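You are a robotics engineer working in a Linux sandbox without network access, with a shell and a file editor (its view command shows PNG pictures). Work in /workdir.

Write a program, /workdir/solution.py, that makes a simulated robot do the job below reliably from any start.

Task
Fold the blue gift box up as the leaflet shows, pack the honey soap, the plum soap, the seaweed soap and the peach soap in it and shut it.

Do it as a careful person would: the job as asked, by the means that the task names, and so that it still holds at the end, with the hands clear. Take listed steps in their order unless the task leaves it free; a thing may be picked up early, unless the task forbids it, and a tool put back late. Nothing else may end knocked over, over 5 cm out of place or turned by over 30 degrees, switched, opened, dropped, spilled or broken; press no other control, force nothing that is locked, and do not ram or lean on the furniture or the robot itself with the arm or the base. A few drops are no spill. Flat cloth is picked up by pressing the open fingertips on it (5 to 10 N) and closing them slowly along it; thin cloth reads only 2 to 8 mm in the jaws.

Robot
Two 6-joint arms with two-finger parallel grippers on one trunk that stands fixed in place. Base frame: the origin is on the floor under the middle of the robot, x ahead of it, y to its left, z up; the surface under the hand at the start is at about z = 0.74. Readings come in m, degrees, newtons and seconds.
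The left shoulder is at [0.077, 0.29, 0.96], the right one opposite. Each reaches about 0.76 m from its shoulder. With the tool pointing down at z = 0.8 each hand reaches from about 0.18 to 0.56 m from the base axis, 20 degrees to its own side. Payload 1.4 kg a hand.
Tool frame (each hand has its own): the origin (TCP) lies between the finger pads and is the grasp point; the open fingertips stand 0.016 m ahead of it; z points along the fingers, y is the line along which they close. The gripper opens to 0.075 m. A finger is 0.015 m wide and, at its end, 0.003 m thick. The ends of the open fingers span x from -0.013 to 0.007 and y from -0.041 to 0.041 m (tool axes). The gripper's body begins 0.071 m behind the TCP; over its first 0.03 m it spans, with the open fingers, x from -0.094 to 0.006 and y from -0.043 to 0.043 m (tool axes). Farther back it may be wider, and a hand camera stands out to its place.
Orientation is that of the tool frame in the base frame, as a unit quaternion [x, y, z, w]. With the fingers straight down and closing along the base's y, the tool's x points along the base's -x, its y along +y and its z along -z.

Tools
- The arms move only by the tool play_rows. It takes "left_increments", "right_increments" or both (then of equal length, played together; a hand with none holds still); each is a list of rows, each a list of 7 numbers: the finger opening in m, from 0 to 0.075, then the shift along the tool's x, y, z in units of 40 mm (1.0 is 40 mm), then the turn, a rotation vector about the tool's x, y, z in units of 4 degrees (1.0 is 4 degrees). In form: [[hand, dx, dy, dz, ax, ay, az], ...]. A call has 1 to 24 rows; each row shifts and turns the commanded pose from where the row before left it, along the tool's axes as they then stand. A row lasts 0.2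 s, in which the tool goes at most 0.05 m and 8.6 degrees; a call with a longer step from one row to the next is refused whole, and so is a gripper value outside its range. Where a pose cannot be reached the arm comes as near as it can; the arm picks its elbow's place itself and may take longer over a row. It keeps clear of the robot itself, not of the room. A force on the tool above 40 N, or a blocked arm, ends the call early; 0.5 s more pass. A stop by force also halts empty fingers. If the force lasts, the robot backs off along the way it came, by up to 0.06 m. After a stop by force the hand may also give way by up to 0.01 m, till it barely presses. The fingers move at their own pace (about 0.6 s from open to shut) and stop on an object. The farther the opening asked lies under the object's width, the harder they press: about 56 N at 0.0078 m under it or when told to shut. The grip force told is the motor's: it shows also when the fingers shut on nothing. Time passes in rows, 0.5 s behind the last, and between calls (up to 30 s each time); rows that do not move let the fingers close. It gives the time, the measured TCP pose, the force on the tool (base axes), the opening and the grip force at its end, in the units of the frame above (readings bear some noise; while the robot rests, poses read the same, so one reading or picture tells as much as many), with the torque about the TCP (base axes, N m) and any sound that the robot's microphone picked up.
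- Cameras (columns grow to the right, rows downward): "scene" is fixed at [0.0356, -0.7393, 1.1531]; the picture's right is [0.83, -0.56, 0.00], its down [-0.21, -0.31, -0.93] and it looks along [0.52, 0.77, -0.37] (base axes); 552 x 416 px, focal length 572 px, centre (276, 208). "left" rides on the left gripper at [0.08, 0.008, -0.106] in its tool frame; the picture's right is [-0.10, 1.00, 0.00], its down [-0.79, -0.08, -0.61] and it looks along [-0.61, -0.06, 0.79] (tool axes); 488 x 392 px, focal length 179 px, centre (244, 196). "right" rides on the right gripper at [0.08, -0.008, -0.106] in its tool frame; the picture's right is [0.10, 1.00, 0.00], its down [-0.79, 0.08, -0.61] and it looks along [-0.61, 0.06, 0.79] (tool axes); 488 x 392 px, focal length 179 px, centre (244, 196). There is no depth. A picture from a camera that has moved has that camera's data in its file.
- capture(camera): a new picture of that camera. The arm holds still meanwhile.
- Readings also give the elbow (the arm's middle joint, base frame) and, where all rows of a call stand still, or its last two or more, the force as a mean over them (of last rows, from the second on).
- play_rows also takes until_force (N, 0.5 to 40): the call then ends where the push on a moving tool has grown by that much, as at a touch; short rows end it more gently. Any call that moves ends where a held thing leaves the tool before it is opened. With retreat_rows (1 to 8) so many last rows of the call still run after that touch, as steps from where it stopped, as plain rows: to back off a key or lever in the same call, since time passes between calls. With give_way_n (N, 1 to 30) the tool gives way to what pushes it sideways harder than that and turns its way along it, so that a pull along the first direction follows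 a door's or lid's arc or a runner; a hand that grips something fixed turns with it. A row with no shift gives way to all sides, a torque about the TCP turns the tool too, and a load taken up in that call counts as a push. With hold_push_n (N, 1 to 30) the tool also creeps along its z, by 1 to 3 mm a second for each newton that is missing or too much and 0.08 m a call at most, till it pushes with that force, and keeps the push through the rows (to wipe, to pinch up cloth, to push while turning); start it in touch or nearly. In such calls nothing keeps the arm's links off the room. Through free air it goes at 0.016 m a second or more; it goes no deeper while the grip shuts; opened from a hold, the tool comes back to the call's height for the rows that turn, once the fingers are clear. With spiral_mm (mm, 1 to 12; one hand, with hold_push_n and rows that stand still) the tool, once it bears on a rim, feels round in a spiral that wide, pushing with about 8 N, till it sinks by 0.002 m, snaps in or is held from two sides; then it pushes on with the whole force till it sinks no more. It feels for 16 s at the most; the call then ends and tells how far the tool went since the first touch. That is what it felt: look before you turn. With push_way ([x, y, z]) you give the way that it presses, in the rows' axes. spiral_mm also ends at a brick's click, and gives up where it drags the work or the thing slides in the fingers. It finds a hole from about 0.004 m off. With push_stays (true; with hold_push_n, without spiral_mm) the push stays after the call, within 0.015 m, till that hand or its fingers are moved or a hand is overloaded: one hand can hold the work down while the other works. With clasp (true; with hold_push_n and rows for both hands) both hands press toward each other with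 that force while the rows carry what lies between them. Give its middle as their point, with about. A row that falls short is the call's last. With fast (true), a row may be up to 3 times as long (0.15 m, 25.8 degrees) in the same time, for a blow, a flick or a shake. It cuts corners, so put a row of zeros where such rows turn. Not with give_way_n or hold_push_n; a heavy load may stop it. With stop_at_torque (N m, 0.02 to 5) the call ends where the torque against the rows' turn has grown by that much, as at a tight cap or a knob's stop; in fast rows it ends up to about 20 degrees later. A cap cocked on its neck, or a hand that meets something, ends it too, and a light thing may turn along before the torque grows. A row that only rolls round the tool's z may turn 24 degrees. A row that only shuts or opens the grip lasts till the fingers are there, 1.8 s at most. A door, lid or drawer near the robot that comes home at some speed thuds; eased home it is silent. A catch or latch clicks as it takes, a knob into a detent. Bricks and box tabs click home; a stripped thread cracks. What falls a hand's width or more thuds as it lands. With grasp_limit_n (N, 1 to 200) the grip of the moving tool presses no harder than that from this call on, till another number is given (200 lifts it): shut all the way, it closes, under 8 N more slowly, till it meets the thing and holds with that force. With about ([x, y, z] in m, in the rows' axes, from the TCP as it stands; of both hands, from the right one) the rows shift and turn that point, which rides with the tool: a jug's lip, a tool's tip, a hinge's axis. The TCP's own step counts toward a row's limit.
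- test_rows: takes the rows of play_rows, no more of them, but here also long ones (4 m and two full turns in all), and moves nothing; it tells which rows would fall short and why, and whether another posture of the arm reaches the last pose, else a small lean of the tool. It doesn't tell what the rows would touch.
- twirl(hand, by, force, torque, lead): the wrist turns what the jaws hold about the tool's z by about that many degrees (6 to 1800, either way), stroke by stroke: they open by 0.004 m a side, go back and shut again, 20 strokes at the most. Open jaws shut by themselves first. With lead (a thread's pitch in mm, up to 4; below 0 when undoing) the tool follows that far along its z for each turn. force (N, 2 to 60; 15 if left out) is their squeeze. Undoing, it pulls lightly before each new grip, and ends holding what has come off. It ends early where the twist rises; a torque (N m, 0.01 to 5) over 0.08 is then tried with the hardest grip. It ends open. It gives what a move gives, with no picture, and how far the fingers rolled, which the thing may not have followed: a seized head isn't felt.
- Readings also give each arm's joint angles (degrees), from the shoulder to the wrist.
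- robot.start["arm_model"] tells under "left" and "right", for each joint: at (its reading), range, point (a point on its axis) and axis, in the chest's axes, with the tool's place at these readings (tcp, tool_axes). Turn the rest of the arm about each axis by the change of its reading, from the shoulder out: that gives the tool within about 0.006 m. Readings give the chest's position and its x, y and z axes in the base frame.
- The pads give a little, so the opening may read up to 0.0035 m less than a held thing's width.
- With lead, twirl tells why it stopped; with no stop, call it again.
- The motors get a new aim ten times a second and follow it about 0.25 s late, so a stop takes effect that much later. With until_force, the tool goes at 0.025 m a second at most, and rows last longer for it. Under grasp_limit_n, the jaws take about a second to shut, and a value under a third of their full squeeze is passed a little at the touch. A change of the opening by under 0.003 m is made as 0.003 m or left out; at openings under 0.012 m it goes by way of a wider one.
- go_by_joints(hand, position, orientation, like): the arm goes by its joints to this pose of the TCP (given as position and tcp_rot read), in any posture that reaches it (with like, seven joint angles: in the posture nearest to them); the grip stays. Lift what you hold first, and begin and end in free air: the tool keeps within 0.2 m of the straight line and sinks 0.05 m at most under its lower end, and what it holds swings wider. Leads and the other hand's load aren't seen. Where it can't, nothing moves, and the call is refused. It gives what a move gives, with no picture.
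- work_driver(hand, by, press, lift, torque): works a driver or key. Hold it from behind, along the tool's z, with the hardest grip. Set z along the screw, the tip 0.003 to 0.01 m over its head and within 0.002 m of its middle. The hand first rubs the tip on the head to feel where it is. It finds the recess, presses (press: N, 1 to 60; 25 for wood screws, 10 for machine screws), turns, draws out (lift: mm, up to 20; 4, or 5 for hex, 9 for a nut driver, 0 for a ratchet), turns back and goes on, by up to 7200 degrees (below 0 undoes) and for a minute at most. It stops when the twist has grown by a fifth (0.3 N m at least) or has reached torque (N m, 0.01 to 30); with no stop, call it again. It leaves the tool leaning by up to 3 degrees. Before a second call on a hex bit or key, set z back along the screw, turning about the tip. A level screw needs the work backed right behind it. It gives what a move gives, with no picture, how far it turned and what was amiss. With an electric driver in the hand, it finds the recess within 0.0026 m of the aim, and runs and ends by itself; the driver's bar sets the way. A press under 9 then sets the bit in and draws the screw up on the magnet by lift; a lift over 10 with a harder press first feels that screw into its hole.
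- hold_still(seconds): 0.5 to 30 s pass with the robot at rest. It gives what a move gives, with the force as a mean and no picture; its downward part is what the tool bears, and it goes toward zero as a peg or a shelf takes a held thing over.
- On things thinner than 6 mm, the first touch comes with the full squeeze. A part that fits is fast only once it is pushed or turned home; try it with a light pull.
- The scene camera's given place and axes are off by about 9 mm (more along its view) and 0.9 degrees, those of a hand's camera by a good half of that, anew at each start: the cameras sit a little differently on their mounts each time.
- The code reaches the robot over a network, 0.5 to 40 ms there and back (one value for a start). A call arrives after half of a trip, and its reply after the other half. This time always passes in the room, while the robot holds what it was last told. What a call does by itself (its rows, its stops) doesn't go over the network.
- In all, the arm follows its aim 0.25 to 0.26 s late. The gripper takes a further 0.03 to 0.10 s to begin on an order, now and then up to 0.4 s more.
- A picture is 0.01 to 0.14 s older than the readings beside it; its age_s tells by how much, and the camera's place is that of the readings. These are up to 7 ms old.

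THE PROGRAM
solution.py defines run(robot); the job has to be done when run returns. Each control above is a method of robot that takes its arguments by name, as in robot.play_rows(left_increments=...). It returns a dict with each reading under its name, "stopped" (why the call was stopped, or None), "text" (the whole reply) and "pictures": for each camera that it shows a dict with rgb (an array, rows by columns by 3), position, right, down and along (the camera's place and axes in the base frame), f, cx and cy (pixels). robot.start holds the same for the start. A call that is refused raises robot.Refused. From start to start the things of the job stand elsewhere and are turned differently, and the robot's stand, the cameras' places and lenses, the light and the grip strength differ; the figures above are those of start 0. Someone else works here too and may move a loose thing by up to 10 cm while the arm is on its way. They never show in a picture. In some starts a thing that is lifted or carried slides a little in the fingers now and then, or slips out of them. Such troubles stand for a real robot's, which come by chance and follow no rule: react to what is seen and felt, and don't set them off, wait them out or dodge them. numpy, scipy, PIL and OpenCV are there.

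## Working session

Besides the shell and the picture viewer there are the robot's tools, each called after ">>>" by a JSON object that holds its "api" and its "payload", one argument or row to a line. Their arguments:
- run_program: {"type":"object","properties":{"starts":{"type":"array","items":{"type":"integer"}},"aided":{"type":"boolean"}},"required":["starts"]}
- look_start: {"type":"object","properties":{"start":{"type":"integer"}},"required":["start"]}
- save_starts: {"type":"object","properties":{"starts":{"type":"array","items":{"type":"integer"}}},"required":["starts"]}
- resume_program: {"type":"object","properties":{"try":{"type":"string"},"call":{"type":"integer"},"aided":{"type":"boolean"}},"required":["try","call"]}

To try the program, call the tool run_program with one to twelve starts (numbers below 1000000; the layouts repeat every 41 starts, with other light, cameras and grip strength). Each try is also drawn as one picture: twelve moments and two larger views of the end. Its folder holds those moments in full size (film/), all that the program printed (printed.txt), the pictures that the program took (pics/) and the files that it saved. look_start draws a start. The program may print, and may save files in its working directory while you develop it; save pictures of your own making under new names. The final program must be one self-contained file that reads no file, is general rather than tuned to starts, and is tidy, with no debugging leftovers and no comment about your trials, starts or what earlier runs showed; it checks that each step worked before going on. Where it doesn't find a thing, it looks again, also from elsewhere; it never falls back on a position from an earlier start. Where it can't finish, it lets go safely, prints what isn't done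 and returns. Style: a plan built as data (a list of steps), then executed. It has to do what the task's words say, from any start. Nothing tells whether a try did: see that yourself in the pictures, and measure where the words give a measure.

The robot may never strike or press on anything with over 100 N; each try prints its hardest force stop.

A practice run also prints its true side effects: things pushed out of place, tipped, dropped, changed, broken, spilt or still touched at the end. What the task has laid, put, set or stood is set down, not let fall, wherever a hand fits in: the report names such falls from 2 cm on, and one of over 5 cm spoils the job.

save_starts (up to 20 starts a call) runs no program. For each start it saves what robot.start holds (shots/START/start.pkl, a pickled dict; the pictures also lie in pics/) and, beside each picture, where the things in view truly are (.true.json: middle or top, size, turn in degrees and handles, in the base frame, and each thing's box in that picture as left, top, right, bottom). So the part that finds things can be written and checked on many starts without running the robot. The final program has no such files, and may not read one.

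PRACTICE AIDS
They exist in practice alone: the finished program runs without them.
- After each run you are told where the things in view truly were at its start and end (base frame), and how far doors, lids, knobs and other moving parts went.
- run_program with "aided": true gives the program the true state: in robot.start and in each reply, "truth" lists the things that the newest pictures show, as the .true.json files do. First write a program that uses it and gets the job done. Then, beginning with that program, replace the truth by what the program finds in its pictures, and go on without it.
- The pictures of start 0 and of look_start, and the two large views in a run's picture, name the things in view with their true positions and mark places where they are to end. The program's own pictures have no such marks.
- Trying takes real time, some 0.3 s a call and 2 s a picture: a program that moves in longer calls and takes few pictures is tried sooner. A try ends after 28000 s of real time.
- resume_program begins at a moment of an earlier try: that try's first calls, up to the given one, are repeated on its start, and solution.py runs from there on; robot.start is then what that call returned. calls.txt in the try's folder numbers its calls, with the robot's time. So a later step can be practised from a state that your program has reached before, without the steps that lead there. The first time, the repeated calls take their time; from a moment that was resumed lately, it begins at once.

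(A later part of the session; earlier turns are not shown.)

>>> {"api": "run_program", "payload": {
  "starts": [22,24,0,23,25,27,28,29],
  "aided": true
}}

```text
start 22: the program ran to its end; ended at 859 s after 550 calls; force stops 0; side effects: none; picture: runs/100_start22/film.png
truly, at the start (base frame, m): blue gift box middle [0.372, -0.006, 0.75], turned -131.0 degrees; honey soap middle [0.261, 0.189, 0.758], turned -130.0 degrees; blue gift box inside top [0.375, -0.009, 0.751], turned -131.0 degrees; plum soap middle [0.298, -0.335, 0.758], turned 73.0 degrees; seaweed soap middle [0.466, 0.386, 0.758], turned 32.0 degrees; peach soap middle [0.415, -0.368, 0.758], turned -169.0 degrees; blue gift box right wall top middle [0.267, -0.125, 0.75], turned to -0.0 degrees (shut 90.0, open 0.0); blue gift box right outer wall middle [0.288, -0.101, 0.75], turned to 0.0 degrees (shut 90.0, open 0.0); blue gift box right back ear middle [0.357, -0.151, 0.75], turned to 0.0 degrees (shut 90.0, open 0.0); blue gift box right inner wall middle [0.246, -0.149, 0.75], turned to -0.0 degrees (shut 90.0, open 0.0); blue gift box right front ear middle [0.23, -0.039, 0.75], turned to -0.0 degrees (shut 90.0, open 0.0); blue gift box front wall middle [0.307, 0.05, 0.75], turned to 0.0 degrees (shut 90.0, open 0.0); blue gift box left front ear middle [0.386, 0.138, 0.75], turned to -0.0 degrees (shut 90.0, open 0.0); blue gift box right lid wing middle [0.428, -0.203, 0.75], turned to 0.0 degrees (shut 90.0, open 0.0); blue gift box back wall middle [0.436, -0.063, 0.75], turned to -0.0 degrees (shut 90.0, open 0.0); blue gift box left outer wall middle [0.455, 0.088, 0.75], turned to 0.0 degrees (shut 90.0, open 0.0)
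truly, at the end (base frame, m): blue gift box right wall top middle [0.379, -0.098, 0.81], turned to 85.6 degrees (shut 90.0, open 0.0); blue gift box left wall top middle [0.37, 0.09, 0.81], turned to 87.1 degrees (shut 90.0, open 0.0); blue gift box right outer wall middle [0.379, -0.1, 0.78], turned to 89.6 degrees (shut 90.0, open 0.0); blue gift box right lid wing middle [0.378, -0.092, 0.785], turned to 89.0 degrees (shut 90.0, open 0.0); blue gift box right inner wall middle [0.379, -0.095, 0.781], turned to 93.7 degrees (shut 90.0, open 0.0); blue gift box left outer wall middle [0.37, 0.092, 0.78], turned to 89.6 degrees (shut 90.0, open 0.0); blue gift box left lid wing middle [0.371, 0.084, 0.785], turned to 89.7 degrees (shut 90.0, open 0.0); blue gift box left inner wall middle [0.371, 0.087, 0.781], turned to 92.2 degrees (shut 90.0, open 0.0); blue gift box lid middle [0.375, -0.004, 0.808], turned to 91.5 degrees (shut 90.0, open 0.0); blue gift box back wall middle [0.43, -0.002, 0.78], turned to 90.7 degrees (shut 90.0, open 0.0); blue gift box tuck flap middle [0.321, -0.006, 0.779], turned to 88.0 degrees (shut 90.0, open 0.0); blue gift box front wall middle [0.318, -0.007, 0.78], turned to 89.3 degrees (shut 90.0, open 0.0); gift box work board middle [0.431, -0.005, 0.744], turned -90.0 degrees; gift box leaflet middle [0.784, 0.013, 0.873], turned -87.0 degrees
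truly, parts that move: blue gift box right wall top turns from 90 (shut) to 0 (open) degrees: -0 at the start, -0.3 to 87.4 on the way, 85.6 at the end; blue gift box right outer wall turns from 90 (shut) to 0 (open) degrees: 0 at the start, 0 to 90.5 on the way, 89.6 at the end; blue gift box right back ear turns from 90 (shut) to 0 (open) degrees: 0 at the start, -3.4 to 172 on the way, 89.5 at the end; blue gift box right inner wall turns from 90 (shut) to 0 (open) degrees: -0 at the start, -0 to 130.2 on the way, 93.7 at the end; blue gift box right front ear turns from 90 (shut) to 0 (open) degrees: -0 at the start, -77.8 to 172 on the way, 89.5 at the end; blue gift box front wall turns from 90 (shut) to 0 (open) degrees: 0 at the start, 0 to 165.3 on the way, 89.3 at the end; blue gift box left front ear turns from 90 (shut) to 0 (open) degrees: -0 at the start, -77.8 to 172 on the way, 89.5 at the end; blue gift box right lid wing turns from 90 (shut) to 0 (open) degrees: 0 at the start, -68.3 to 172 on the way, 89 at the end

start 24: the program ran to its end; ended at 935 s after 617 calls; force stops 1, the hardest at 40 N; side effects: none; picture: runs/100_start24/film.png
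truly, at the start (base frame, m): blue gift box middle [0.524, -0.014, 0.75], turned 123.0 degrees; honey soap middle [0.386, 0.278, 0.758], turned 123.0 degrees; blue gift box inside top [0.521, -0.016, 0.751], turned 123.0 degrees; plum soap middle [0.533, -0.289, 0.758], turned -158.0 degrees; seaweed soap middle [0.313, 0.306, 0.758], turned -55.0 degrees; peach soap middle [0.461, -0.408, 0.758], turned 64.0 degrees; blue gift box tuck flap middle [0.311, -0.15, 0.75], turned to 0.0 degrees (shut 90.0, open 0.0); blue gift box right back ear middle [0.389, 0.04, 0.75], turned to 0.0 degrees (shut 90.0, open 0.0); blue gift box lid middle [0.38, -0.106, 0.75], turned to 0.0 degrees (shut 90.0, open 0.0); blue gift box right lid wing middle [0.32, -0.015, 0.75], turned to 0.0 degrees (shut 90.0, open 0.0); blue gift box right inner wall middle [0.421, 0.146, 0.75], turned to -0.0 degrees (shut 90.0, open 0.0); blue gift box right wall top middle [0.438, 0.119, 0.75], turned to -0.0 degrees (shut 90.0, open 0.0); blue gift box right outer wall middle [0.456, 0.092, 0.75], turned to 0.0 degrees (shut 90.0, open 0.0); blue gift box left lid wing middle [0.438, -0.2, 0.75], turned to 0.0 degrees (shut 90.0, open 0.0); blue gift box back wall middle [0.452, -0.061, 0.75], turned to -0.0 degrees (shut 90.0, open 0.0); gift box work board middle [0.478, -0.06, 0.744], turned -90.0 degrees
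truly, at the end (base frame, m): blue gift box left wall top middle [0.372, 0.099, 0.81], turned to 94.3 degrees (shut 90.0, open 0.0); blue gift box right wall top middle [0.368, -0.088, 0.81], turned to 86.2 degrees (shut 90.0, open 0.0); blue gift box left outer wall middle [0.372, 0.101, 0.78], turned to 89.6 degrees (shut 90.0, open 0.0); blue gift box left lid wing middle [0.371, 0.093, 0.785], turned to 89.0 degrees (shut 90.0, open 0.0); blue gift box left inner wall middle [0.372, 0.096, 0.78], turned to 85.0 degrees (shut 90.0, open 0.0); blue gift box right outer wall middle [0.368, -0.091, 0.78], turned to 89.6 degrees (shut 90.0, open 0.0); blue gift box right lid wing middle [0.368, -0.082, 0.785], turned to 89.0 degrees (shut 90.0, open 0.0); blue gift box right inner wall middle [0.368, -0.085, 0.781], turned to 93.1 degrees (shut 90.0, open 0.0); gift box work board middle [0.478, -0.06, 0.744], turned -90.0 degrees; blue gift box lid middle [0.371, 0.005, 0.808], turned to 91.5 degrees (shut 90.0, open 0.0); blue gift box tuck flap middle [0.316, 0.006, 0.779], turned to 88.0 degrees (shut 90.0, open 0.0); blue gift box front wall middle [0.314, 0.007, 0.78], turned to 89.4 degrees (shut 90.0, open 0.0)
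truly, parts that move: blue gift box tuck flap turns from 90 (shut) to 0 (open) degrees: 0 at the start, -1.3 to 114.6 on the way, 88 at the end; blue gift box right back ear turns from 90 (shut) to 0 (open) degrees: 0 at the start, -1.2 to 172 on the way, 89.5 at the end; blue gift box lid turns from 90 (shut) to 0 (open) degrees: 0 at the start, -22.3 to 91.5 on the way, 91.5 at the end; blue gift box right lid wing turns from 90 (shut) to 0 (open) degrees: 0 at the start, -65.1 to 172 on the way, 89 at the end; blue gift box right inner wall turns from 90 (shut) to 0 (open) degrees: -0 at the start, -0 to 130.1 on the way, 93.1 at the end; blue gift box right wall top turns from 90 (shut) to 0 (open) degrees: -0 at the start, -0.3 to 88.5 on the way, 86.2 at the end; blue gift box right outer wall turns from 90 (shut) to 0 (open) degrees: 0 at the start, 0 to 90.5 on the way, 89.6 at the end; blue gift box left lid wing turns from 90 (shut) to 0 (open) degrees: 0 at the start, 0 to 172 on the way, 89 at the end

start 0: the program ran to its end; ended at 832 s after 524 calls; force stops 0; side effects: none; picture: runs/100_start0/film.png
truly, at the start (base frame, m): blue gift box middle [0.458, -0.009, 0.75], turned -52.0 degrees; honey soap middle [0.442, 0.273, 0.758], turned -4.0 degrees; blue gift box inside top [0.461, -0.006, 0.751], turned -52.0 degrees; plum soap middle [0.526, -0.392, 0.758], turned -130.0 degrees; seaweed soap middle [0.425, 0.333, 0.758], turned 158.0 degrees; peach soap middle [0.56, -0.284, 0.758], turned 52.0 degrees; blue gift box left inner wall middle [0.342, 0.142, 0.75], turned to -0.0 degrees (shut 90.0, open 0.0); blue gift box left wall top middle [0.361, 0.117, 0.75], turned to -0.0 degrees (shut 90.0, open 0.0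); blue gift box left outer wall middle [0.381, 0.091, 0.75], turned to 0.0 degrees (shut 90.0, open 0.0); blue gift box left front ear middle [0.319, 0.033, 0.75], turned to -0.0 degrees (shut 90.0, open 0.0); blue gift box left back ear middle [0.453, 0.136, 0.75], turned to 0.0 degrees (shut 90.0, open 0.0); blue gift box front wall middle [0.39, -0.061, 0.75], turned to 0.0 degrees (shut 90.0, open 0.0); blue gift box left lid wing middle [0.527, 0.184, 0.75], turned to 0.0 degrees (shut 90.0, open 0.0); blue gift box back wall middle [0.526, 0.044, 0.75], turned to -0.0 degrees (shut 90.0, open 0.0); blue gift box right front ear middle [0.463, -0.154, 0.75], turned to -0.0 degrees (shut 90.0, open 0.0); blue gift box lid middle [0.593, 0.096, 0.75], turned to 0.0 degrees (shut 90.0, open 0.0)
truly, at the end (base frame, m): blue gift box left wall top middle [0.402, 0.094, 0.81], turned to 86.0 degrees (shut 90.0, open 0.0); blue gift box right wall top middle [0.4, -0.093, 0.81], turned to 87.2 degrees (shut 90.0, open 0.0); blue gift box left outer wall middle [0.402, 0.097, 0.78], turned to 89.6 degrees (shut 90.0, open 0.0); blue gift box left lid wing middle [0.402, 0.088, 0.785], turned to 89.5 degrees (shut 90.0, open 0.0); blue gift box left inner wall middle [0.402, 0.092, 0.781], turned to 93.2 degrees (shut 90.0, open 0.0); blue gift box right outer wall middle [0.4, -0.095, 0.78], turned to 89.6 degrees (shut 90.0, open 0.0); blue gift box right lid wing middle [0.4, -0.087, 0.785], turned to 89.0 degrees (shut 90.0, open 0.0); blue gift box right inner wall middle [0.4, -0.09, 0.781], turned to 92.1 degrees (shut 90.0, open 0.0); blue gift box lid middle [0.401, 0.001, 0.808], turned to 91.5 degrees (shut 90.0, open 0.0); gift box work board middle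 [0.528, -0.06, 0.744], turned -90.0 degrees; blue gift box back wall middle [0.456, 0.0, 0.78], turned to 90.7 degrees (shut 90.0, open 0.0); blue gift box tuck flap middle [0.347, 0.001, 0.779], turned to 88.1 degrees (shut 90.0, open 0.0); blue gift box front wall middle [0.344, 0.001, 0.78], turned to 89.3 degrees (shut 90.0, open 0.0)
truly, parts that move: blue gift box left inner wall turns from 90 (shut) to 0 (open) degrees: -0 at the start, -0 to 133.4 on the way, 93.2 at the end; blue gift box left wall top turns from 90 (shut) to 0 (open) degrees: -0 at the start, -0.2 to 87.3 on the way, 86 at the end; blue gift box left outer wall turns from 90 (shut) to 0 (open) degrees: 0 at the start, 0 to 90.5 on the way, 89.6 at the end; blue gift box left front ear turns from 90 (shut) to 0 (open) degrees: -0 at the start, -77.4 to 172 on the way, 89.5 at the end; blue gift box left back ear turns from 90 (shut) to 0 (open) degrees: 0 at the start, -2.4 to 172 on the way, 89.5 at the end; blue gift box front wall turns from 90 (shut) to 0 (open) degrees: 0 at the start, 0 to 165.3 on the way, 89.3 at the end; blue gift box left lid wing turns from 90 (shut) to 0 (open) degrees: 0 at the start, 0 to 172 on the way, 89.5 at the end; blue gift box back wall turns from 90 (shut) to 0 (open) degrees: -0 at the start, -0 to 138.2 on the way, 90.7 at the end

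start 23: the program ran to its end; ended at 842 s after 529 calls; force stops 1, the hardest at 40 N; side effects: none; picture: runs/100_start23/film.png
truly, at the start (base frame, m): blue gift box middle [0.444, -0.01, 0.75], turned -90.0 degrees; honey soap middle [0.576, 0.369, 0.758], turned -109.0 degrees; blue gift box inside top [0.448, -0.01, 0.751], turned -90.0 degrees; plum soap middle [0.37, -0.324, 0.758], turned -51.0 degrees; seaweed soap middle [0.493, 0.327, 0.758], turned 129.0 degrees; peach soap middle [0.5, -0.272, 0.758], turned 41.0 degrees; blue gift box right front ear middle [0.36, -0.128, 0.75], turned to -0.0 degrees (shut 90.0, open 0.0); blue gift box front wall middle [0.358, -0.01, 0.75], turned to 0.0 degrees (shut 90.0, open 0.0); blue gift box right outer wall middle [0.444, -0.136, 0.75], turned to 0.0 degrees (shut 90.0, open 0.0); blue gift box right wall top middle [0.444, -0.168, 0.75], turned to -0.0 degrees (shut 90.0, open 0.0); blue gift box left front ear middle [0.36, 0.108, 0.75], turned to -0.0 degrees (shut 90.0, open 0.0); blue gift box right inner wall middle [0.444, -0.2, 0.75], turned to -0.0 degrees (shut 90.0, open 0.0); blue gift box left outer wall middle [0.444, 0.116, 0.75], turned to 0.0 degrees (shut 90.0, open 0.0); blue gift box right back ear middle [0.528, -0.128, 0.75], turned to 0.0 degrees (shut 90.0, open 0.0); blue gift box back wall middle [0.53, -0.01, 0.75], turned to -0.0 degrees (shut 90.0, open 0.0); gift box work board middle [0.528, -0.01, 0.744], turned -90.0 degrees
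truly, at the end (base frame, m): blue gift box right wall top middle [0.382, -0.089, 0.81], turned to 86.0 degrees (shut 90.0, open 0.0); blue gift box left wall top middle [0.38, 0.099, 0.81], turned to 93.3 degrees (shut 90.0, open 0.0); blue gift box left outer wall middle [0.38, 0.101, 0.78], turned to 89.6 degrees (shut 90.0, open 0.0); blue gift box right outer wall middle [0.382, -0.091, 0.78], turned to 89.6 degrees (shut 90.0, open 0.0); blue gift box right lid wing middle [0.382, -0.083, 0.785], turned to 89.0 degrees (shut 90.0, open 0.0); blue gift box left lid wing middle [0.38, 0.093, 0.785], turned to 89.0 degrees (shut 90.0, open 0.0); blue gift box right inner wall middle [0.382, -0.086, 0.781], turned to 93.3 degrees (shut 90.0, open 0.0); blue gift box left inner wall middle [0.381, 0.096, 0.78], turned to 86.0 degrees (shut 90.0, open 0.0); blue gift box lid middle [0.382, 0.005, 0.808], turned to 91.5 degrees (shut 90.0, open 0.0); blue gift box tuck flap middle [0.327, 0.005, 0.779], turned to 88.0 degrees (shut 90.0, open 0.0); blue gift box front wall middle [0.325, 0.005, 0.78], turned to 89.3 degrees (shut 90.0, open 0.0); gift box work board middle [0.528, -0.01, 0.744], turned -90.0 degrees
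truly, parts that move: blue gift box right front ear turns from 90 (shut) to 0 (open) degrees: -0 at the start, -77.5 to 172 on the way, 89.5 at the end; blue gift box front wall turns from 90 (shut) to 0 (open) degrees: 0 at the start, 0 to 165.3 on the way, 89.3 at the end; blue gift box right outer wall turns from 90 (shut) to 0 (open) degrees: 0 at the start, 0 to 90.5 on the way, 89.6 at the end; blue gift box right wall top turns from 90 (shut) to 0 (open) degrees: -0 at the start, -1.5 to 87.4 on the way, 86 at the end; blue gift box left front ear turns from 90 (shut) to 0 (open) degrees: -0 at the start, -77.5 to 172 on the way, 89.5 at the end; blue gift box right inner wall turns from 90 (shut) to 0 (open) degrees: -0 at the start, -0 to 132.8 on the way, 93.3 at the end; blue gift box left outer wall turns from 90 (shut) to 0 (open) degrees: 0 at the start, 0 to 90.4 on the way, 89.6 at the end; blue gift box right back ear turns from 90 (shut) to 0 (open) degrees: 0 at the start, 0 to 172 on the way, 89.5 at the end

start 25: the program ran to its end; ended at 860 s after 551 calls; force stops 0; side effects: none; picture: runs/100_start25/film.png
truly, at the start (base frame, m): blue gift box middle [0.444, 0.04, 0.75], turned -90.0 degrees; honey soap middle [0.339, 0.242, 0.758], turned -137.0 degrees; blue gift box inside top [0.448, 0.04, 0.751], turned -90.0 degrees; plum soap middle [0.568, -0.158, 0.758], turned -172.0 degrees; seaweed soap middle [0.373, 0.357, 0.758], turned 150.0 degrees; peach soap middle [0.441, -0.277, 0.758], turned 59.0 degrees; blue gift box left front ear middle [0.36, 0.158, 0.75], turned to -0.0 degrees (shut 90.0, open 0.0); blue gift box left wall top middle [0.444, 0.198, 0.75], turned to -0.0 degrees (shut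 90.0, open 0.0); blue gift box left inner wall middle [0.444, 0.23, 0.75], turned to -0.0 degrees (shut 90.0, open 0.0); blue gift box left outer wall middle [0.444, 0.166, 0.75], turned to 0.0 degrees (shut 90.0, open 0.0); blue gift box front wall middle [0.358, 0.04, 0.75], turned to 0.0 degrees (shut 90.0, open 0.0); blue gift box left back ear middle [0.528, 0.158, 0.75], turned to 0.0 degrees (shut 90.0, open 0.0); blue gift box back wall middle [0.53, 0.04, 0.75], turned to -0.0 degrees (shut 90.0, open 0.0); gift box work board middle [0.528, 0.04, 0.744], turned -90.0 degrees; blue gift box left lid wing middle [0.616, 0.15, 0.75], turned to 0.0 degrees (shut 90.0, open 0.0); blue gift box right front ear middle [0.36, -0.078, 0.75], turned to -0.0 degrees (shut 90.0, open 0.0)
truly, at the end (base frame, m): blue gift box left wall top middle [0.394, 0.096, 0.81], turned to 86.6 degrees (shut 90.0, open 0.0); blue gift box right wall top middle [0.392, -0.092, 0.81], turned to 87.3 degrees (shut 90.0, open 0.0); blue gift box left outer wall middle [0.394, 0.098, 0.78], turned to 89.6 degrees (shut 90.0, open 0.0); blue gift box left lid wing middle [0.394, 0.09, 0.785], turned to 89.6 degrees (shut 90.0, open 0.0); blue gift box left inner wall middle [0.394, 0.093, 0.781], turned to 92.7 degrees (shut 90.0, open 0.0); blue gift box right outer wall middle [0.392, -0.094, 0.78], turned to 89.6 degrees (shut 90.0, open 0.0); blue gift box right lid wing middle [0.392, -0.086, 0.785], turned to 89.0 degrees (shut 90.0, open 0.0); blue gift box right inner wall middle [0.392, -0.089, 0.781], turned to 92.0 degrees (shut 90.0, open 0.0); blue gift box lid middle [0.394, 0.002, 0.808], turned to 91.5 degrees (shut 90.0, open 0.0); gift box work board middle [0.528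, 0.04, 0.744], turned -90.0 degrees; blue gift box tuck flap middle [0.339, 0.003, 0.779], turned to 88.0 degrees (shut 90.0, open 0.0); blue gift box front wall middle [0.337, 0.003, 0.78], turned to 89.3 degrees (shut 90.0, open 0.0); gift box leaflet middle [0.867, 0.126, 0.873], turned -89.0 degrees
truly, parts that move: blue gift box left front ear turns from 90 (shut) to 0 (open) degrees: -0 at the start, -78.1 to 172 on the way, 89.5 at the end; blue gift box left wall top turns from 90 (shut) to 0 (open) degrees: -0 at the start, -0.2 to 87.9 on the way, 86.6 at the end; blue gift box left inner wall turns from 90 (shut) to 0 (open) degrees: -0 at the start, -0 to 136 on the way, 92.7 at the end; blue gift box left outer wall turns from 90 (shut) to 0 (open) degrees: 0 at the start, 0 to 90.5 on the way, 89.6 at the end; blue gift box front wall turns from 90 (shut) to 0 (open) degrees: 0 at the start, 0 to 165.5 on the way, 89.3 at the end; blue gift box left back ear turns from 90 (shut) to 0 (open) degrees: 0 at the start, 0 to 172 on the way, 89.5 at the end; blue gift box back wall turns from 90 (shut) to 0 (open) degrees: -0 at the start, -0 to 133.1 on the way, 90.7 at the end; blue gift box left lid wing turns from 90 (shut) to 0 (open) degrees: 0 at the start, 0 to 172 on the way, 89.6 at the end

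start 27: the program ran to its end; ended at 806 s after 521 calls; force stops 2, the hardest at 40 N; side effects: none; picture: runs/100_start27/film.png
truly, at the start (base frame, m): blue gift box middle [0.316, 0.03, 0.75], turned -104.0 degrees; honey soap middle [0.376, 0.336, 0.758], turned 139.0 degrees; blue gift box inside top [0.32, 0.029, 0.751], turned -104.0 degrees; plum soap middle [0.442, -0.32, 0.758], turned 119.0 degrees; seaweed soap middle [0.453, 0.296, 0.758], turned 78.0 degrees; peach soap middle [0.344, -0.306, 0.758], turned -77.0 degrees; blue gift box left outer wall middle [0.346, 0.152, 0.75], turned to 0.0 degrees (shut 90.0, open 0.0); blue gift box left front ear middle [0.263, 0.165, 0.75], turned to -0.0 degrees (shut 90.0, open 0.0); blue gift box left wall top middle [0.354, 0.184, 0.75], turned to -0.0 degrees (shut 90.0, open 0.0); blue gift box left inner wall middle [0.362, 0.214, 0.75], turned to -0.0 degrees (shut 90.0, open 0.0); blue gift box front wall middle [0.233, 0.051, 0.75], turned to 0.0 degrees (shut 90.0, open 0.0); blue gift box left back ear middle [0.426, 0.124, 0.75], turned to 0.0 degrees (shut 90.0, open 0.0); gift box work board middle [0.378, 0.04, 0.744], turned -90.0 degrees; blue gift box back wall middle [0.4, 0.009, 0.75], turned to -0.0 degrees (shut 90.0, open 0.0); blue gift box right outer wall middle [0.286, -0.092, 0.75], turned to 0.0 degrees (shut 90.0, open 0.0); blue gift box right wall top middle [0.278, -0.124, 0.75], turned to -0.0 degrees (shut 90.0, open 0.0)
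truly, at the end (base frame, m): blue gift box left wall top middle [0.389, 0.095, 0.81], turned to 95.4 degrees (shut 90.0, open 0.0); blue gift box right wall top middle [0.381, -0.093, 0.81], turned to 90.3 degrees (shut 90.0, open 0.0); blue gift box left outer wall middle [0.389, 0.097, 0.78], turned to 89.6 degrees (shut 90.0, open 0.0); blue gift box left lid wing middle [0.389, 0.089, 0.785], turned to 89.0 degrees (shut 90.0, open 0.0); blue gift box left inner wall middle [0.389, 0.092, 0.78], turned to 83.9 degrees (shut 90.0, open 0.0); blue gift box right outer wall middle [0.381, -0.095, 0.78], turned to 89.6 degrees (shut 90.0, open 0.0); blue gift box right lid wing middle [0.381, -0.087, 0.785], turned to 89.2 degrees (shut 90.0, open 0.0); blue gift box right inner wall middle [0.381, -0.09, 0.78], turned to 89.1 degrees (shut 90.0, open 0.0); blue gift box lid middle [0.385, 0.001, 0.808], turned to 91.5 degrees (shut 90.0, open 0.0); gift box work board middle [0.378, 0.04, 0.744], turned -90.0 degrees; blue gift box tuck flap middle [0.331, 0.003, 0.779], turned to 88.0 degrees (shut 90.0, open 0.0); blue gift box front wall middle [0.329, 0.003, 0.78], turned to 89.3 degrees (shut 90.0, open 0.0); gift box leaflet middle [0.727, 0.011, 0.873], turned -87.0 degrees
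truly, parts that move: blue gift box left outer wall turns from 90 (shut) to 0 (open) degrees: 0 at the start, 0 to 90.5 on the way, 89.6 at the end; blue gift box left front ear turns from 90 (shut) to 0 (open) degrees: -0 at the start, -77.8 to 172 on the way, 89.5 at the end; blue gift box left wall top turns from 90 (shut) to 0 (open) degrees: -0 at the start, -0.3 to 96.6 on the way, 95.4 at the end; blue gift box left inner wall turns from 90 (shut) to 0 (open) degrees: -0 at the start, -0 to 125.8 on the way, 83.9 at the end; blue gift box front wall turns from 90 (shut) to 0 (open) degrees: 0 at the start, 0 to 165.5 on the way, 89.3 at the end; blue gift box left back ear turns from 90 (shut) to 0 (open) degrees: 0 at the start, -1.6 to 172 on the way, 89.5 at the end; blue gift box back wall turns from 90 (shut) to 0 (open) degrees: -0 at the start, -0 to 137.8 on the way, 90.7 at the end; blue gift box right outer wall turns from 90 (shut) to 0 (open) degrees: 0 at the start, 0 to 90.5 on the way, 89.6 at the end

start 28: the program ran to its end; ended at 825 s after 534 calls; force stops 0; side effects: none; picture: runs/100_start28/film.png
truly, at the start (base frame, m): blue gift box middle [0.344, 0.04, 0.75], turned -90.0 degrees; honey soap middle [0.511, 0.356, 0.758], turned -94.0 degrees; blue gift box inside top [0.348, 0.04, 0.751], turned -90.0 degrees; plum soap middle [0.294, -0.335, 0.758], turned 137.0 degrees; seaweed soap middle [0.451, 0.238, 0.758], turned 80.0 degrees; peach soap middle [0.479, -0.212, 0.758], turned 59.0 degrees; blue gift box left wall top middle [0.344, 0.198, 0.75], turned to -0.0 degrees (shut 90.0, open 0.0); blue gift box right outer wall middle [0.344, -0.086, 0.75], turned to 0.0 degrees (shut 90.0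, open 0.0); blue gift box right wall top middle [0.344, -0.118, 0.75], turned to -0.0 degrees (shut 90.0, open 0.0); blue gift box left inner wall middle [0.344, 0.23, 0.75], turned to -0.0 degrees (shut 90.0, open 0.0); blue gift box left outer wall middle [0.344, 0.166, 0.75], turned to 0.0 degrees (shut 90.0, open 0.0); blue gift box right inner wall middle [0.344, -0.15, 0.75], turned to -0.0 degrees (shut 90.0, open 0.0); blue gift box right front ear middle [0.26, -0.078, 0.75], turned to -0.0 degrees (shut 90.0, open 0.0); blue gift box left front ear middle [0.26, 0.158, 0.75], turned to -0.0 degrees (shut 90.0, open 0.0); blue gift box left back ear middle [0.428, 0.158, 0.75], turned to 0.0 degrees (shut 90.0, open 0.0); blue gift box right back ear middle [0.428, -0.078, 0.75], turned to 0.0 degrees (shut 90.0, open 0.0)
truly, at the end (base frame, m): blue gift box left wall top middle [0.402, 0.094, 0.81], turned to 87.2 degrees (shut 90.0, open 0.0); blue gift box right wall top middle [0.392, -0.094, 0.81], turned to 89.0 degrees (shut 90.0, open 0.0); blue gift box left outer wall middle [0.402, 0.096, 0.78], turned to 89.6 degrees (shut 90.0, open 0.0); blue gift box left lid wing middle [0.401, 0.087, 0.785], turned to 89.7 degrees (shut 90.0, open 0.0); blue gift box left inner wall middle [0.401, 0.091, 0.781], turned to 92.1 degrees (shut 90.0, open 0.0); blue gift box right outer wall middle [0.392, -0.096, 0.78], turned to 89.6 degrees (shut 90.0, open 0.0); blue gift box right lid wing middle [0.392, -0.088, 0.785], turned to 89.1 degrees (shut 90.0, open 0.0); blue gift box right inner wall middle [0.392, -0.091, 0.781], turned to 90.3 degrees (shut 90.0, open 0.0); gift box work board middle [0.428, 0.04, 0.744], turned -90.0 degrees; blue gift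 box lid middle [0.397, 0.0, 0.808], turned to 91.3 degrees (shut 90.0, open 0.0); blue gift box tuck flap middle [0.343, 0.003, 0.779], turned to 88.2 degrees (shut 90.0, open 0.0); blue gift box front wall middle [0.341, 0.003, 0.78], turned to 89.4 degrees (shut 90.0, open 0.0); gift box leaflet middle [0.791, 0.059, 0.873], turned -90.0 degrees
truly, parts that move: blue gift box left wall top turns from 90 (shut) to 0 (open) degrees: -0 at the start, -0.3 to 87.7 on the way, 87.2 at the end; blue gift box right outer wall turns from 90 (shut) to 0 (open) degrees: 0 at the start, 0 to 90.5 on the way, 89.6 at the end; blue gift box right wall top turns from 90 (shut) to 0 (open) degrees: -0 at the start, -0.3 to 90.4 on the way, 89 at the end; blue gift box left inner wall turns from 90 (shut) to 0 (open) degrees: -0 at the start, -0 to 137 on the way, 92.1 at the end; blue gift box left outer wall turns from 90 (shut) to 0 (open) degrees: 0 at the start, 0 to 90.5 on the way, 89.6 at the end; blue gift box right inner wall turns from 90 (shut) to 0 (open) degrees: -0 at the start, -0 to 137.5 on the way, 90.3 at the end; blue gift box right front ear turns from 90 (shut) to 0 (open) degrees: -0 at the start, -77.5 to 172 on the way, 89.5 at the end; blue gift box left front ear turns from 90 (shut) to 0 (open) degrees: -0 at the start, -77.5 to 172 on the way, 89.5 at the end

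start 29: the program ran to its end; ended at 834 s after 527 calls; force stops 0; side effects: none; picture: runs/100_start29/film.png
truly, at the start (base frame, m): blue gift box middle [0.444, 0.04, 0.75], turned -90.0 degrees; honey soap middle [0.339, 0.282, 0.758], turned 111.0 degrees; blue gift box inside top [0.448, 0.04, 0.751], turned -90.0 degrees; plum soap middle [0.623, -0.188, 0.758], turned 151.0 degrees; seaweed soap middle [0.357, 0.396, 0.758], turned -113.0 degrees; peach soap middle [0.358, -0.228, 0.758], turned -102.0 degrees; blue gift box right front ear middle [0.36, -0.078, 0.75], turned to -0.0 degrees (shut 90.0, open 0.0); blue gift box front wall middle [0.358, 0.04, 0.75], turned to 0.0 degrees (shut 90.0, open 0.0); blue gift box left front ear middle [0.36, 0.158, 0.75], turned to -0.0 degrees (shut 90.0, open 0.0); blue gift box right outer wall middle [0.444, -0.086, 0.75], turned to 0.0 degrees (shut 90.0, open 0.0); blue gift box right wall top middle [0.444, -0.118, 0.75], turned to -0.0 degrees (shut 90.0, open 0.0); blue gift box right inner wall middle [0.444, -0.15, 0.75], turned to -0.0 degrees (shut 90.0, open 0.0); blue gift box left outer wall middle [0.444, 0.166, 0.75], turned to 0.0 degrees (shut 90.0, open 0.0); blue gift box left wall top middle [0.444, 0.198, 0.75], turned to -0.0 degrees (shut 90.0, open 0.0); blue gift box left inner wall middle [0.444, 0.23, 0.75], turned to -0.0 degrees (shut 90.0, open 0.0); blue gift box right back ear middle [0.528, -0.078, 0.75], turned to 0.0 degrees (shut 90.0, open 0.0)
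truly, at the end (base frame, m): blue gift box left wall top middle [0.396, 0.094, 0.81], turned to 86.7 degrees (shut 90.0, open 0.0); blue gift box right wall top middle [0.394, -0.094, 0.81], turned to 93.1 degrees (shut 90.0, open 0.0); blue gift box left outer wall middle [0.396, 0.096, 0.78], turned to 89.6 degrees (shut 90.0, open 0.0); blue gift box right outer wall middle [0.394, -0.096, 0.78], turned to 89.6 degrees (shut 90.0, open 0.0); blue gift box left lid wing middle [0.396, 0.088, 0.785], turned to 89.0 degrees (shut 90.0, open 0.0); blue gift box left inner wall middle [0.396, 0.091, 0.781], turned to 92.6 degrees (shut 90.0, open 0.0); blue gift box right lid wing middle [0.394, -0.088, 0.785], turned to 89.6 degrees (shut 90.0, open 0.0); blue gift box right inner wall middle [0.394, -0.091, 0.78], turned to 86.2 degrees (shut 90.0, open 0.0); blue gift box lid middle [0.395, 0.0, 0.808], turned to 91.4 degrees (shut 90.0, open 0.0); blue gift box back wall middle [0.451, -0.001, 0.78], turned to 90.8 degrees (shut 90.0, open 0.0); gift box work board middle [0.528, 0.04, 0.744], turned -90.0 degrees; blue gift box tuck flap middle [0.341, 0.001, 0.779], turned to 88.2 degrees (shut 90.0, open 0.0); blue gift box front wall middle [0.339, 0.001, 0.78], turned to 89.3 degrees (shut 90.0, open 0.0)
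truly, parts that move: blue gift box right front ear turns from 90 (shut) to 0 (open) degrees: -0 at the start, -77.5 to 172 on the way, 89.5 at the end; blue gift box front wall turns from 90 (shut) to 0 (open) degrees: 0 at the start, 0 to 165.3 on the way, 89.3 at the end; blue gift box left front ear turns from 90 (shut) to 0 (open) degrees: -0 at the start, -77.5 to 172 on the way, 89.5 at the end; blue gift box right outer wall turns from 90 (shut) to 0 (open) degrees: 0 at the start, 0 to 90.5 on the way, 89.6 at the end; blue gift box right wall top turns from 90 (shut) to 0 (open) degrees: -0 at the start, -0.4 to 95 on the way, 93.1 at the end; blue gift box right inner wall turns from 90 (shut) to 0 (open) degrees: -0 at the start, -0 to 130.8 on the way, 86.2 at the end; blue gift box left outer wall turns from 90 (shut) to 0 (open) degrees: 0 at the start, 0 to 90.5 on the way, 89.6 at the end; blue gift box left wall top turns from 90 (shut) to 0 (open) degrees: -0 at the start, -0.2 to 88 on the way, 86.7 at the end
```

```bash
cd /workdir && dev/S 100 | cut -c1-700; python dev/gaps.py 100 | tail -8
```

```text
== 100_start0 3x4: 4x2:ri27 5:li24 6x2:rw41 7:B21,L2,rw42 8x2:F42 9:B59,L-15,F42,rw42 11:F90,lfe-35,rfe-38,B58 13:F89,L-17,rfe93 14:B39,L-14,rbe97 17:F89,L-13,lfe93 18:B33,L-12,lbe92 19:B92,L-16,lbe93 21:L-18,rw-17 22:ro92,rt20,ri108 22:B91,L-17,ro51,rt-18,ri95 22:ro92,rt18,ri107 24:cc 27:lo91,lt17,li108 30:cc 33:[-1,62,11],-1.0,0 34:[,1,-61,11],-1.0,0 35:[2,20,11],1.0,0 36:[,1,-18,11],0.0,0 38x2:L-8,T3 39:L-10,lw91 41x2:L-7,T3 42:L-10,rw84 43:L-6,T86 46:L36,T108 47:L88,T120
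    22:q0.71 22:rt-18/1 22:ri95/72 22:rt18/6 22:ri107/120 22:q0.69 27:li108/120 29:li109/133 29:lt18/7 47:T120/88 
    47:DONE all t832 #524
== 100_start22 3x6: 4:ri25 5:li21 6x2:rw43 7:B20,L2,rw43 8x2:F42 9:B68,L-14,F42,rw43 11:F90,lfe-39,rfe-36,B68 13:F90,L-15,rfe91 14:B45,L-14,rbe99 17:F90,L-12,lfe94 18:B43,L-12,lbe88 19:B92,L-15,lbe89 21:L-17,rw-9 22:ro91,rt14,ri108 22:B90,L-16,ro51,rt-14,ri91 22:ro92,rt15,ri107 24:cc 27:lo92,lt17,li108 30:cc 33:[-3,64,11],3.0,0 34:[-3,-66,11],0.0,0 35:[-3,19,11],2.0,0 36:[-0,-21,11],-1.0,0 38x2:L-8,T1 39:L-10,lw81 41x2:L-5,T0 42:L-7,rw95 43:L-6,T85 46:L38,T108 47:L88,T114
    9:leant 22:ri107/119 29:li108/131 47:T114/88 
    47:DONE all t859 #550
== 100_start23 3x2: 4:ri28 5:li25 6x2:rw40 7:B21,L2,rw38 8x2:F42 9:B56,L-11,F42,rw40 11:F91,lfe-38,rfe-40,B55 13:F86,L-12,rfe91 14:B37,L-9,rbe96 17:F88,L-8,lfe91 18:B35,L-7,lbe89 19:B92,L-12,lbe94 21:L-16,rw-20 22:ro92,rt18,ri110 22:B90,L-13,ro50,rt-8,ri84 22:ro103,rt17,ri108 24:cc 27:lo92,lt16,li108 30:cc 33:[-1,61,11],0.0,0 34:[,3,-61,11],0.0,0 35:[-6,28,11],0.0,0 36:[,3,-20,11],-1.0,0 38x2:L-10,T4 39:L-9,lw93 41x2:L-7,T0 42:L-10,rw85 43:L-5,T86 46:L33,T115 47:L88,T117
    22:ri84/70 22:rfe89/100 22:ro103/85 22:rt17/-0 22:ri108/124 24:leant 27:li108/120 29:li109/134 30:STOP 47:T117/88 
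    47:DONE all t842 #529
== 100_start24 3x14: 4:ri21 5x2:li27 6:rw40 7:B22,L-0,rw39 8x2:F42 9:B59,L-15,F43,rw39 10x4: 11:F91,lfe-35,rfe-37,B54 13:F93,L-15,rfe93 14:B40,L-13,rbe98 17:F89,L-12,lfe93 18:B38,L-12,lbe92 19:B91,L-14,lbe88 21:L-16,rw-21 22:ro92,rt16,ri109 22:B90,L-14,ro51,rt-18,ri89 22:ro92,rt16,ri107 24:cc 27:lo91,lt13,li106 30:cc 33:[-2,64,11],0.0,0 34:[,2,-59,11],-1.0,0 35:[-3,25,11],0.0,0 36:[,1,-19,11],0.0,0 38x2:L-6,T1 39:L-8,lw91 41x2:L-9,T0 42:L-13,rw86 43:L-5,T86 46:L35,T113 47:L88,T92
    14:rbe98/88 22:ri89/70 22:rt-18/1 22:ri107/120 22:rt16/5 27:li106/117 29:li107/133 30:STOP 
    47:DONE all t935 #617
== 100_start25 3x4: 4:ri24 5:li25 6:rw43 7:B21,L1,rw41 8x2:F42 9:B55,L-10,F42,rw42 10x2: 11:F91,lfe-37,rfe-38,B54 13:F91,L-11,rfe94 14:B37,L-10,rbe95 17:F90,L-9,lfe92 18:B34,L-7,lbe87 19:B92,L-11,lbe90 21:L-13,rw-24 22:ro91,rt15,ri108 22:B91,L-12,ro49,rt-7,ri85 22:ro90,rt16,ri107 24:cc 27:lo91,lt16,li108 30:cc 33:[1,59,11],0.0,0 34:[-1,-65,11],1.0,0 35:[-2,17,11],2.0,0 36:[-1,-24,11],-1.0,0 38x2:L-11,T1 39:L-9,lw83 41x2:L-9,T1 42:L-12,rw87 43:L-6,T87 46:L37,T111 47:L88,T89
    19:TILT1 22:ri107/122 22:rt16/6 27:li108/119 29:li109/132 
    47:DONE all t860 #551
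== 100_start27 3x3: 4:ri24 5:li20 6:rw42 7:B20,L2,rw41 8x2:F37 9:B63,L-15,F36,rw37 10x3: 11:F90,lfe-37,rfe-35,B59 13:F90,L-15,rfe94 14:B43,L-14,rbe97 17:F90,L-12,lfe93 18:B39,L-11,lbe88 19:B92,L-14,lbe87 21:L-17,rw-11 22:ro92,rt19,ri112 22:B93,L-18,ro51,rt-9,ri88 22:ro93,rt20,ri112 24:cc 27:lo92,lt16,li108 30:cc 33:[-0,61,11],-1.0,0 34:[-1,-62,11],-1.0,0 35:[-2,24,11],0.0,0 36:[-1,-26,11],-1.0,0 38x2:L-8,T1 39:L-11,lw84 41x2:L-12,T7 42:L-13,rw96 43:L-7,T88 46:L37,T108 47:L88,T123
    4:STOP 9:leant 22:ri88/69 22:rt20/8 29:li109/126 30:STOP 35:lt86/96 36:lt85/95 38:lt85/95 41:lt85/95 43:lt85/95 46:lt85/95 47:lt85/95 47:T123/88 
    47:DONE all t806 #521
== 100_start28 3x2: 4:ri27 5:li23 6:rw43 7:B21,L-0,rw43 8x2:F43 9:B67,L-15,F42,rw43 10x4: 11:F88,lfe-32,rfe-38,B65 13:F88,L-16,rfe92 14:B47,L-16,rbe89 17:F89,L-13,lfe92 18:B45,L-14,lbe92 19:B95,L-20,lbe94 21:L-22,rw-15 22:ro92,rt13,ri106 22:B90,L-18,ro49,rt2,ri67 22:ro88,rt15,ri108 24:cc 27:lo92,lt16,li108 30:cc 33:[-2,65,11],1.0,0 34:[,3,-59,11],-1.0,0 35:[-3,25,11],1.0,0 36:[,3,-20,11],-1.0,0 38x2:L-13,T2 39:L-11,lw88 41x2:L-6,T1 42:L-11,rw85 43:L-7,T87 46:L34,T110 47:L88,T123
    9:leant 22:ri108/119 29:li109/133 47:T123/88 
    47:DONE all t825 #534
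== 100_start29 3x2: 4:ri21 5:li27 6:rw51 7:B21,L1,rw53 8x2:F43 9:B60,L-15,F43,rw52 11:F91,lfe-36,rfe-37,B59 13:F89,L-15,rfe92 14:B40,L-12,rbe86 17:F89,L-12,lfe92 18:B39,L-11,lbe92 19:B92,L-14,lbe90 21:L-15,rw-8 22:ro92,rt16,ri107 22:B89,L-14,ro51,rt-1,ri75 22:ro92,rt17,ri108 24:cc 27:lo92,lt18,li109 30:cc 33:[1,58,11],1.0,0 34:[-2,-63,11],-1.0,0 35:[0,17,11],1.0,0 36:[,0,-20,11],-2.0,0 38x2:L-8,T1 39:L-10,lw81 41x2:L-4,T-1 42:L-9,rw85 43:L-5,T86 46:L38,T107 47:L89,T101
    9:leant 27:li109/119 29:lt20/8 29:li110/132 47:T101/88 
    47:DONE all t834 #527
100_start0 click at 2 [(58, 48), (45, 34), (37, 25), (30, 16)] [7, 7] 
100_start22 click at 3 [(52, 33), (39, 18), (31, 9), (23, -1)] [7, 7] 
100_start23 click at 2 [(45, 31), (31, 16), (22, 6), (14, -4)] [7, 7] 
100_start24 click at 2 [(61, 48), (47, 33), (39, 23), (30, 13)] [7, 7] 
100_start25 click at 3 [(63, 50), (50, 36), (42, 27), (34, 17)] [7, 7] 
100_start27 click at 2 [(59, 44), (46, 30), (39, 21), (31, 12)] [7, 7] 
100_start28 click at 3 [(57, 41), (44, 26), (36, 16), (29, 6)] [7, 7] 
100_start29 click at 1 [(61, 49), (48, 34), (39, 24), (31, 15)] [7, 7] 
```

View /workdir/runs/100_start24/film.png

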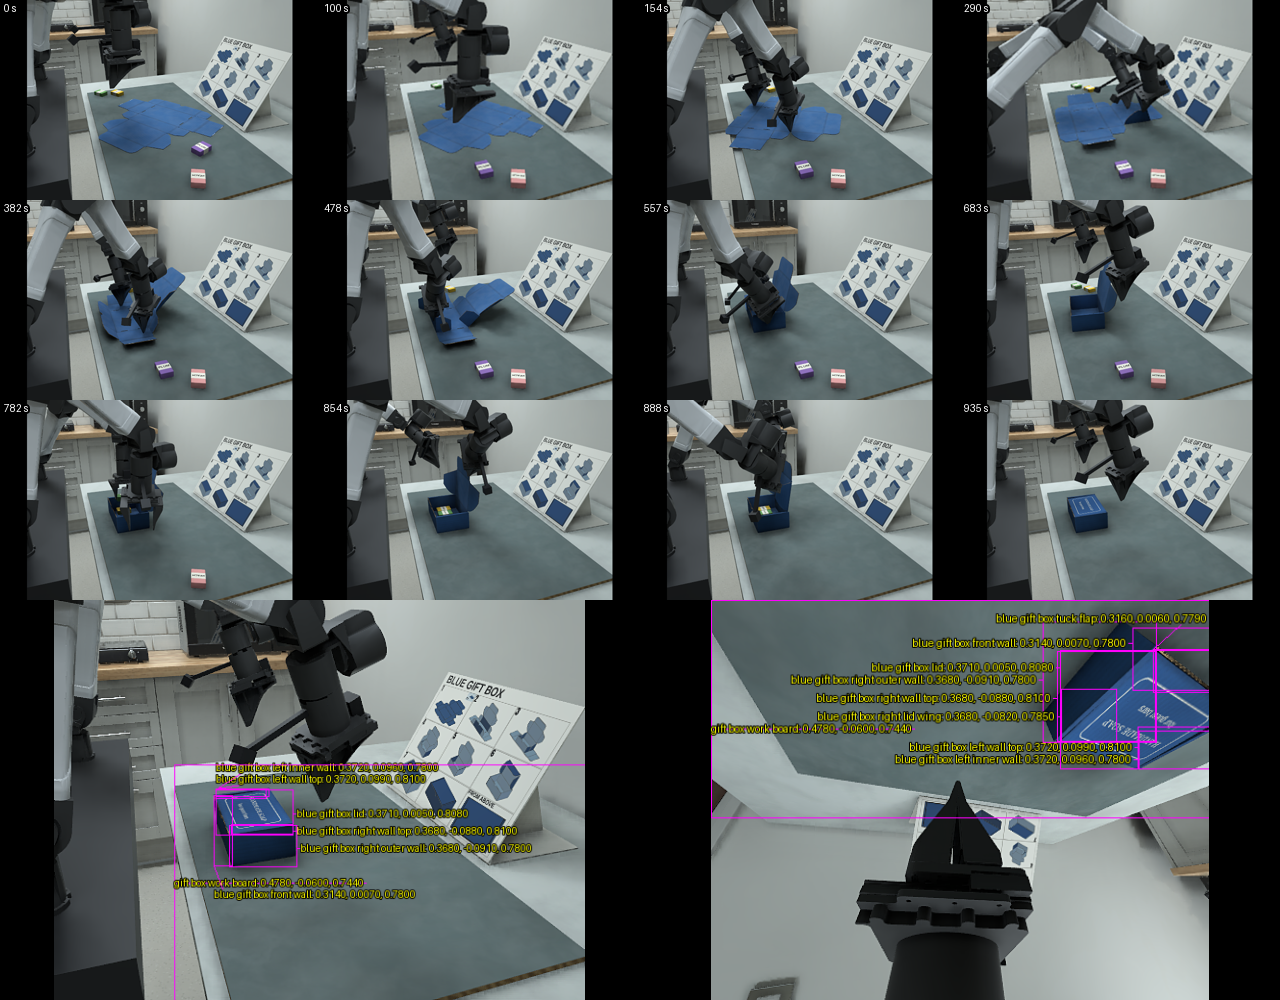

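```bash
cd /workdir && for d in runs/100*; do awk -v d=$(basename $d) '/^STEP/{k=$2} /^  L#/{if(k==18||k==19||k==21||k==22||k==27||k==31){s=s" "k":"$4" "$5" "$6}} END{print d, s}' $d/log.txt; done; dev/L 100_start27 4 4 | cut -c1-160 | head -14; dev/L 100_start23 24 24 | cut -c1-150; grep -h "leant" runs/100*/log.txt runs/097*/log.txt | sed 's/NOTE [0-9]*//' | sort | uniq -c
```

```text
100_start0  18:(390 -4 -0.1) 19:(389 -3 0.4) 21:(386 -3 -0.5) 22:(385 3 -2.1) 22:(385 1 -1.7) 22:(379 8 -6.4) 27:(379 -1 -6.0) 31:(387 -7 -11.7)
100_start22  18:(388 -1 1.0) 19:(386 1 0.9) 21:(385 1 0.6) 22:(383 8 -1.0) 22:(384 6 -0.7) 22:(375 14 -6.3) 27:(378 10 -6.2) 31:(381 10 -9.0)
100_start23  18:(390 -2 -0.4) 19:(389 -1 -0.4) 21:(387 -0 -2.4) 22:(383 8 -3.9) 22:(383 8 -3.8) 22:(370 19 -12.3) 27:(372 14 -12.2) 31:(383 11 -13.9)
100_start24  18:(378 -0 -1.3) 19:(374 2 0.1) 21:(372 3 -1.6) 22:(372 9 -2.0) 22:(372 7 -1.8) 22:(369 12 -3.8) 27:(371 3 -4.0) 31:(378 6 -8.5)
100_start25  18:(392 2 -0.1) 19:(391 3 -0.4) 21:(385 3 -2.2) 22:(383 6 -3.6) 22:(385 7 -3.0) 22:(377 12 -7.7) 27:(381 6 -7.6) 31:(385 7 -11.4)
100_start27  18:(393 -1 0.5) 19:(392 -0 0.4) 21:(393 1 0.4) 22:(391 5 -1.4) 22:(392 4 -1.3) 22:(385 9 -5.4) 27:(387 4 -5.4) 31:(391 9 -10.0)
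100_start28  18:(389 0 1.9) 19:(388 1 1.9) 21:(387 1 1.3) 22:(384 8 -0.5) 22:(384 8 -0.5) 22:(381 10 -2.0) 27:(385 6 -2.4) 31:(391 4 -6.9)
100_start29  18:(387 -1 -0.1) 19:(383 -1 0.7) 21:(381 -1 -0.0) 22:(381 4 -1.0) 22:(382 3 -0.0) 22:(378 6 -2.6) 27:(381 1 -2.6) 31:(386 3 -7.2)
== 100_start27
STEP 4 pry_side right #69
  m#70 park:1068 r [ 110 -240  160] e[-1  1 -2] F[0 0 1] g0.0/0.1 
  m#71 press:1051 l [ 0  0 17] e[-2  0  1] F[ 0  0 -1] g0.0/32.9 
  m#72 press:1052 l [0 0 2] e[-3  0  0] F[  1  -4 -20] g0.0/32.6 
  m#73 stroke_edge:1103 r [   0 -236   12] e[ 0 -1  0] F[0 0 0] g0.0/0.0 
  m#74 stroke_edge:1104 r [   0 -221    0] e[-8  3 -2] F[ 1  7 -5] g0.0/0.0 
  m#75 stroke_edge:1107 r [   0 -217   21] e[-8  4 -3] F[1 7 1] g0.0/0.1 
  m#76 stroke_edge:1107 r [   0 -204   42] e[-8  3 -4] F[ 1  7 -1] g0.0/0.1 
  m#77 stroke_edge:1112 r [   0 -239   44] e[-1  0 -2] F[-1  0  2] g0.0/0.1 
  m#78 stroke_edge:1103 r [   0 -236   12] e[ 0 -1  0] F[0 0 0] g0.0/0.0 
   NOTE 79 stopped in row 9 (right hand): the force on the tool passed its limit at 40 N (the readings are from after the stop); the commanded pose is now the m
  m#80 stroke_edge:1104 r [   0 -221    0] e[-7  5  0] F[ 1  5 -5] g0.0/0.0 
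  m#81 stroke_edge:1107 r [   0 -184   55] e[-5 11  1] F[0 0 2] g0.0/0.1 
== 100_start23
STEP 24 seat_side right #296
  m#297 seat_side:1402 r [-26 -94  64] e[-6  1 -3] F[  2   3 -22] g34.0/0.0 
  m#298 seat_side:1403 r [-26 -94  69] e[-2 -1 -4] F[0 0 2] g5.6/27.9 
  m#299 seat_side:1408 r [-26 -94  64] e[-6 -2 -4] F[  1   0 -22] g11.8/0.6 
  m#300 seat_side:1411 r [-26 -94  64] e[-6 -1 -6] F[  0   0 -21] g13.3/10.0 
  m#301 seat_side:1411 r [-26 -94  64] e[-5  0 -6] F[  1  -1 -21] g13.7/11.4 
   NOTE 302 the right forearm leant on something, up to 9 N
   NOTE 302 heard: click, click
  m#302 seat_side:1411 r [-26 -94  64] e[-5  3 -7] F[  0  -1 -19] g14.4/14.7 
   NOTE 303 the right forearm leant on something, up to 6 N
   NOTE 303 stopped in row 5 (right hand): the held thing left the tool; the commanded pose is now the measured one
  m#304 seat_side:1413 r [-26 -94  64] e[-2 -2 -3] F[-1  0 -1] g11.5/0.3 
      4     the left forearm leant on something, up to 4 N
     14     the left forearm leant on something, up to 5 N
     10     the left forearm leant on something, up to 6 N
      4     the left forearm leant on something, up to 7 N
      1     the right forearm leant on something, up to 6 N
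      1     the right forearm leant on something, up to 9 N
```

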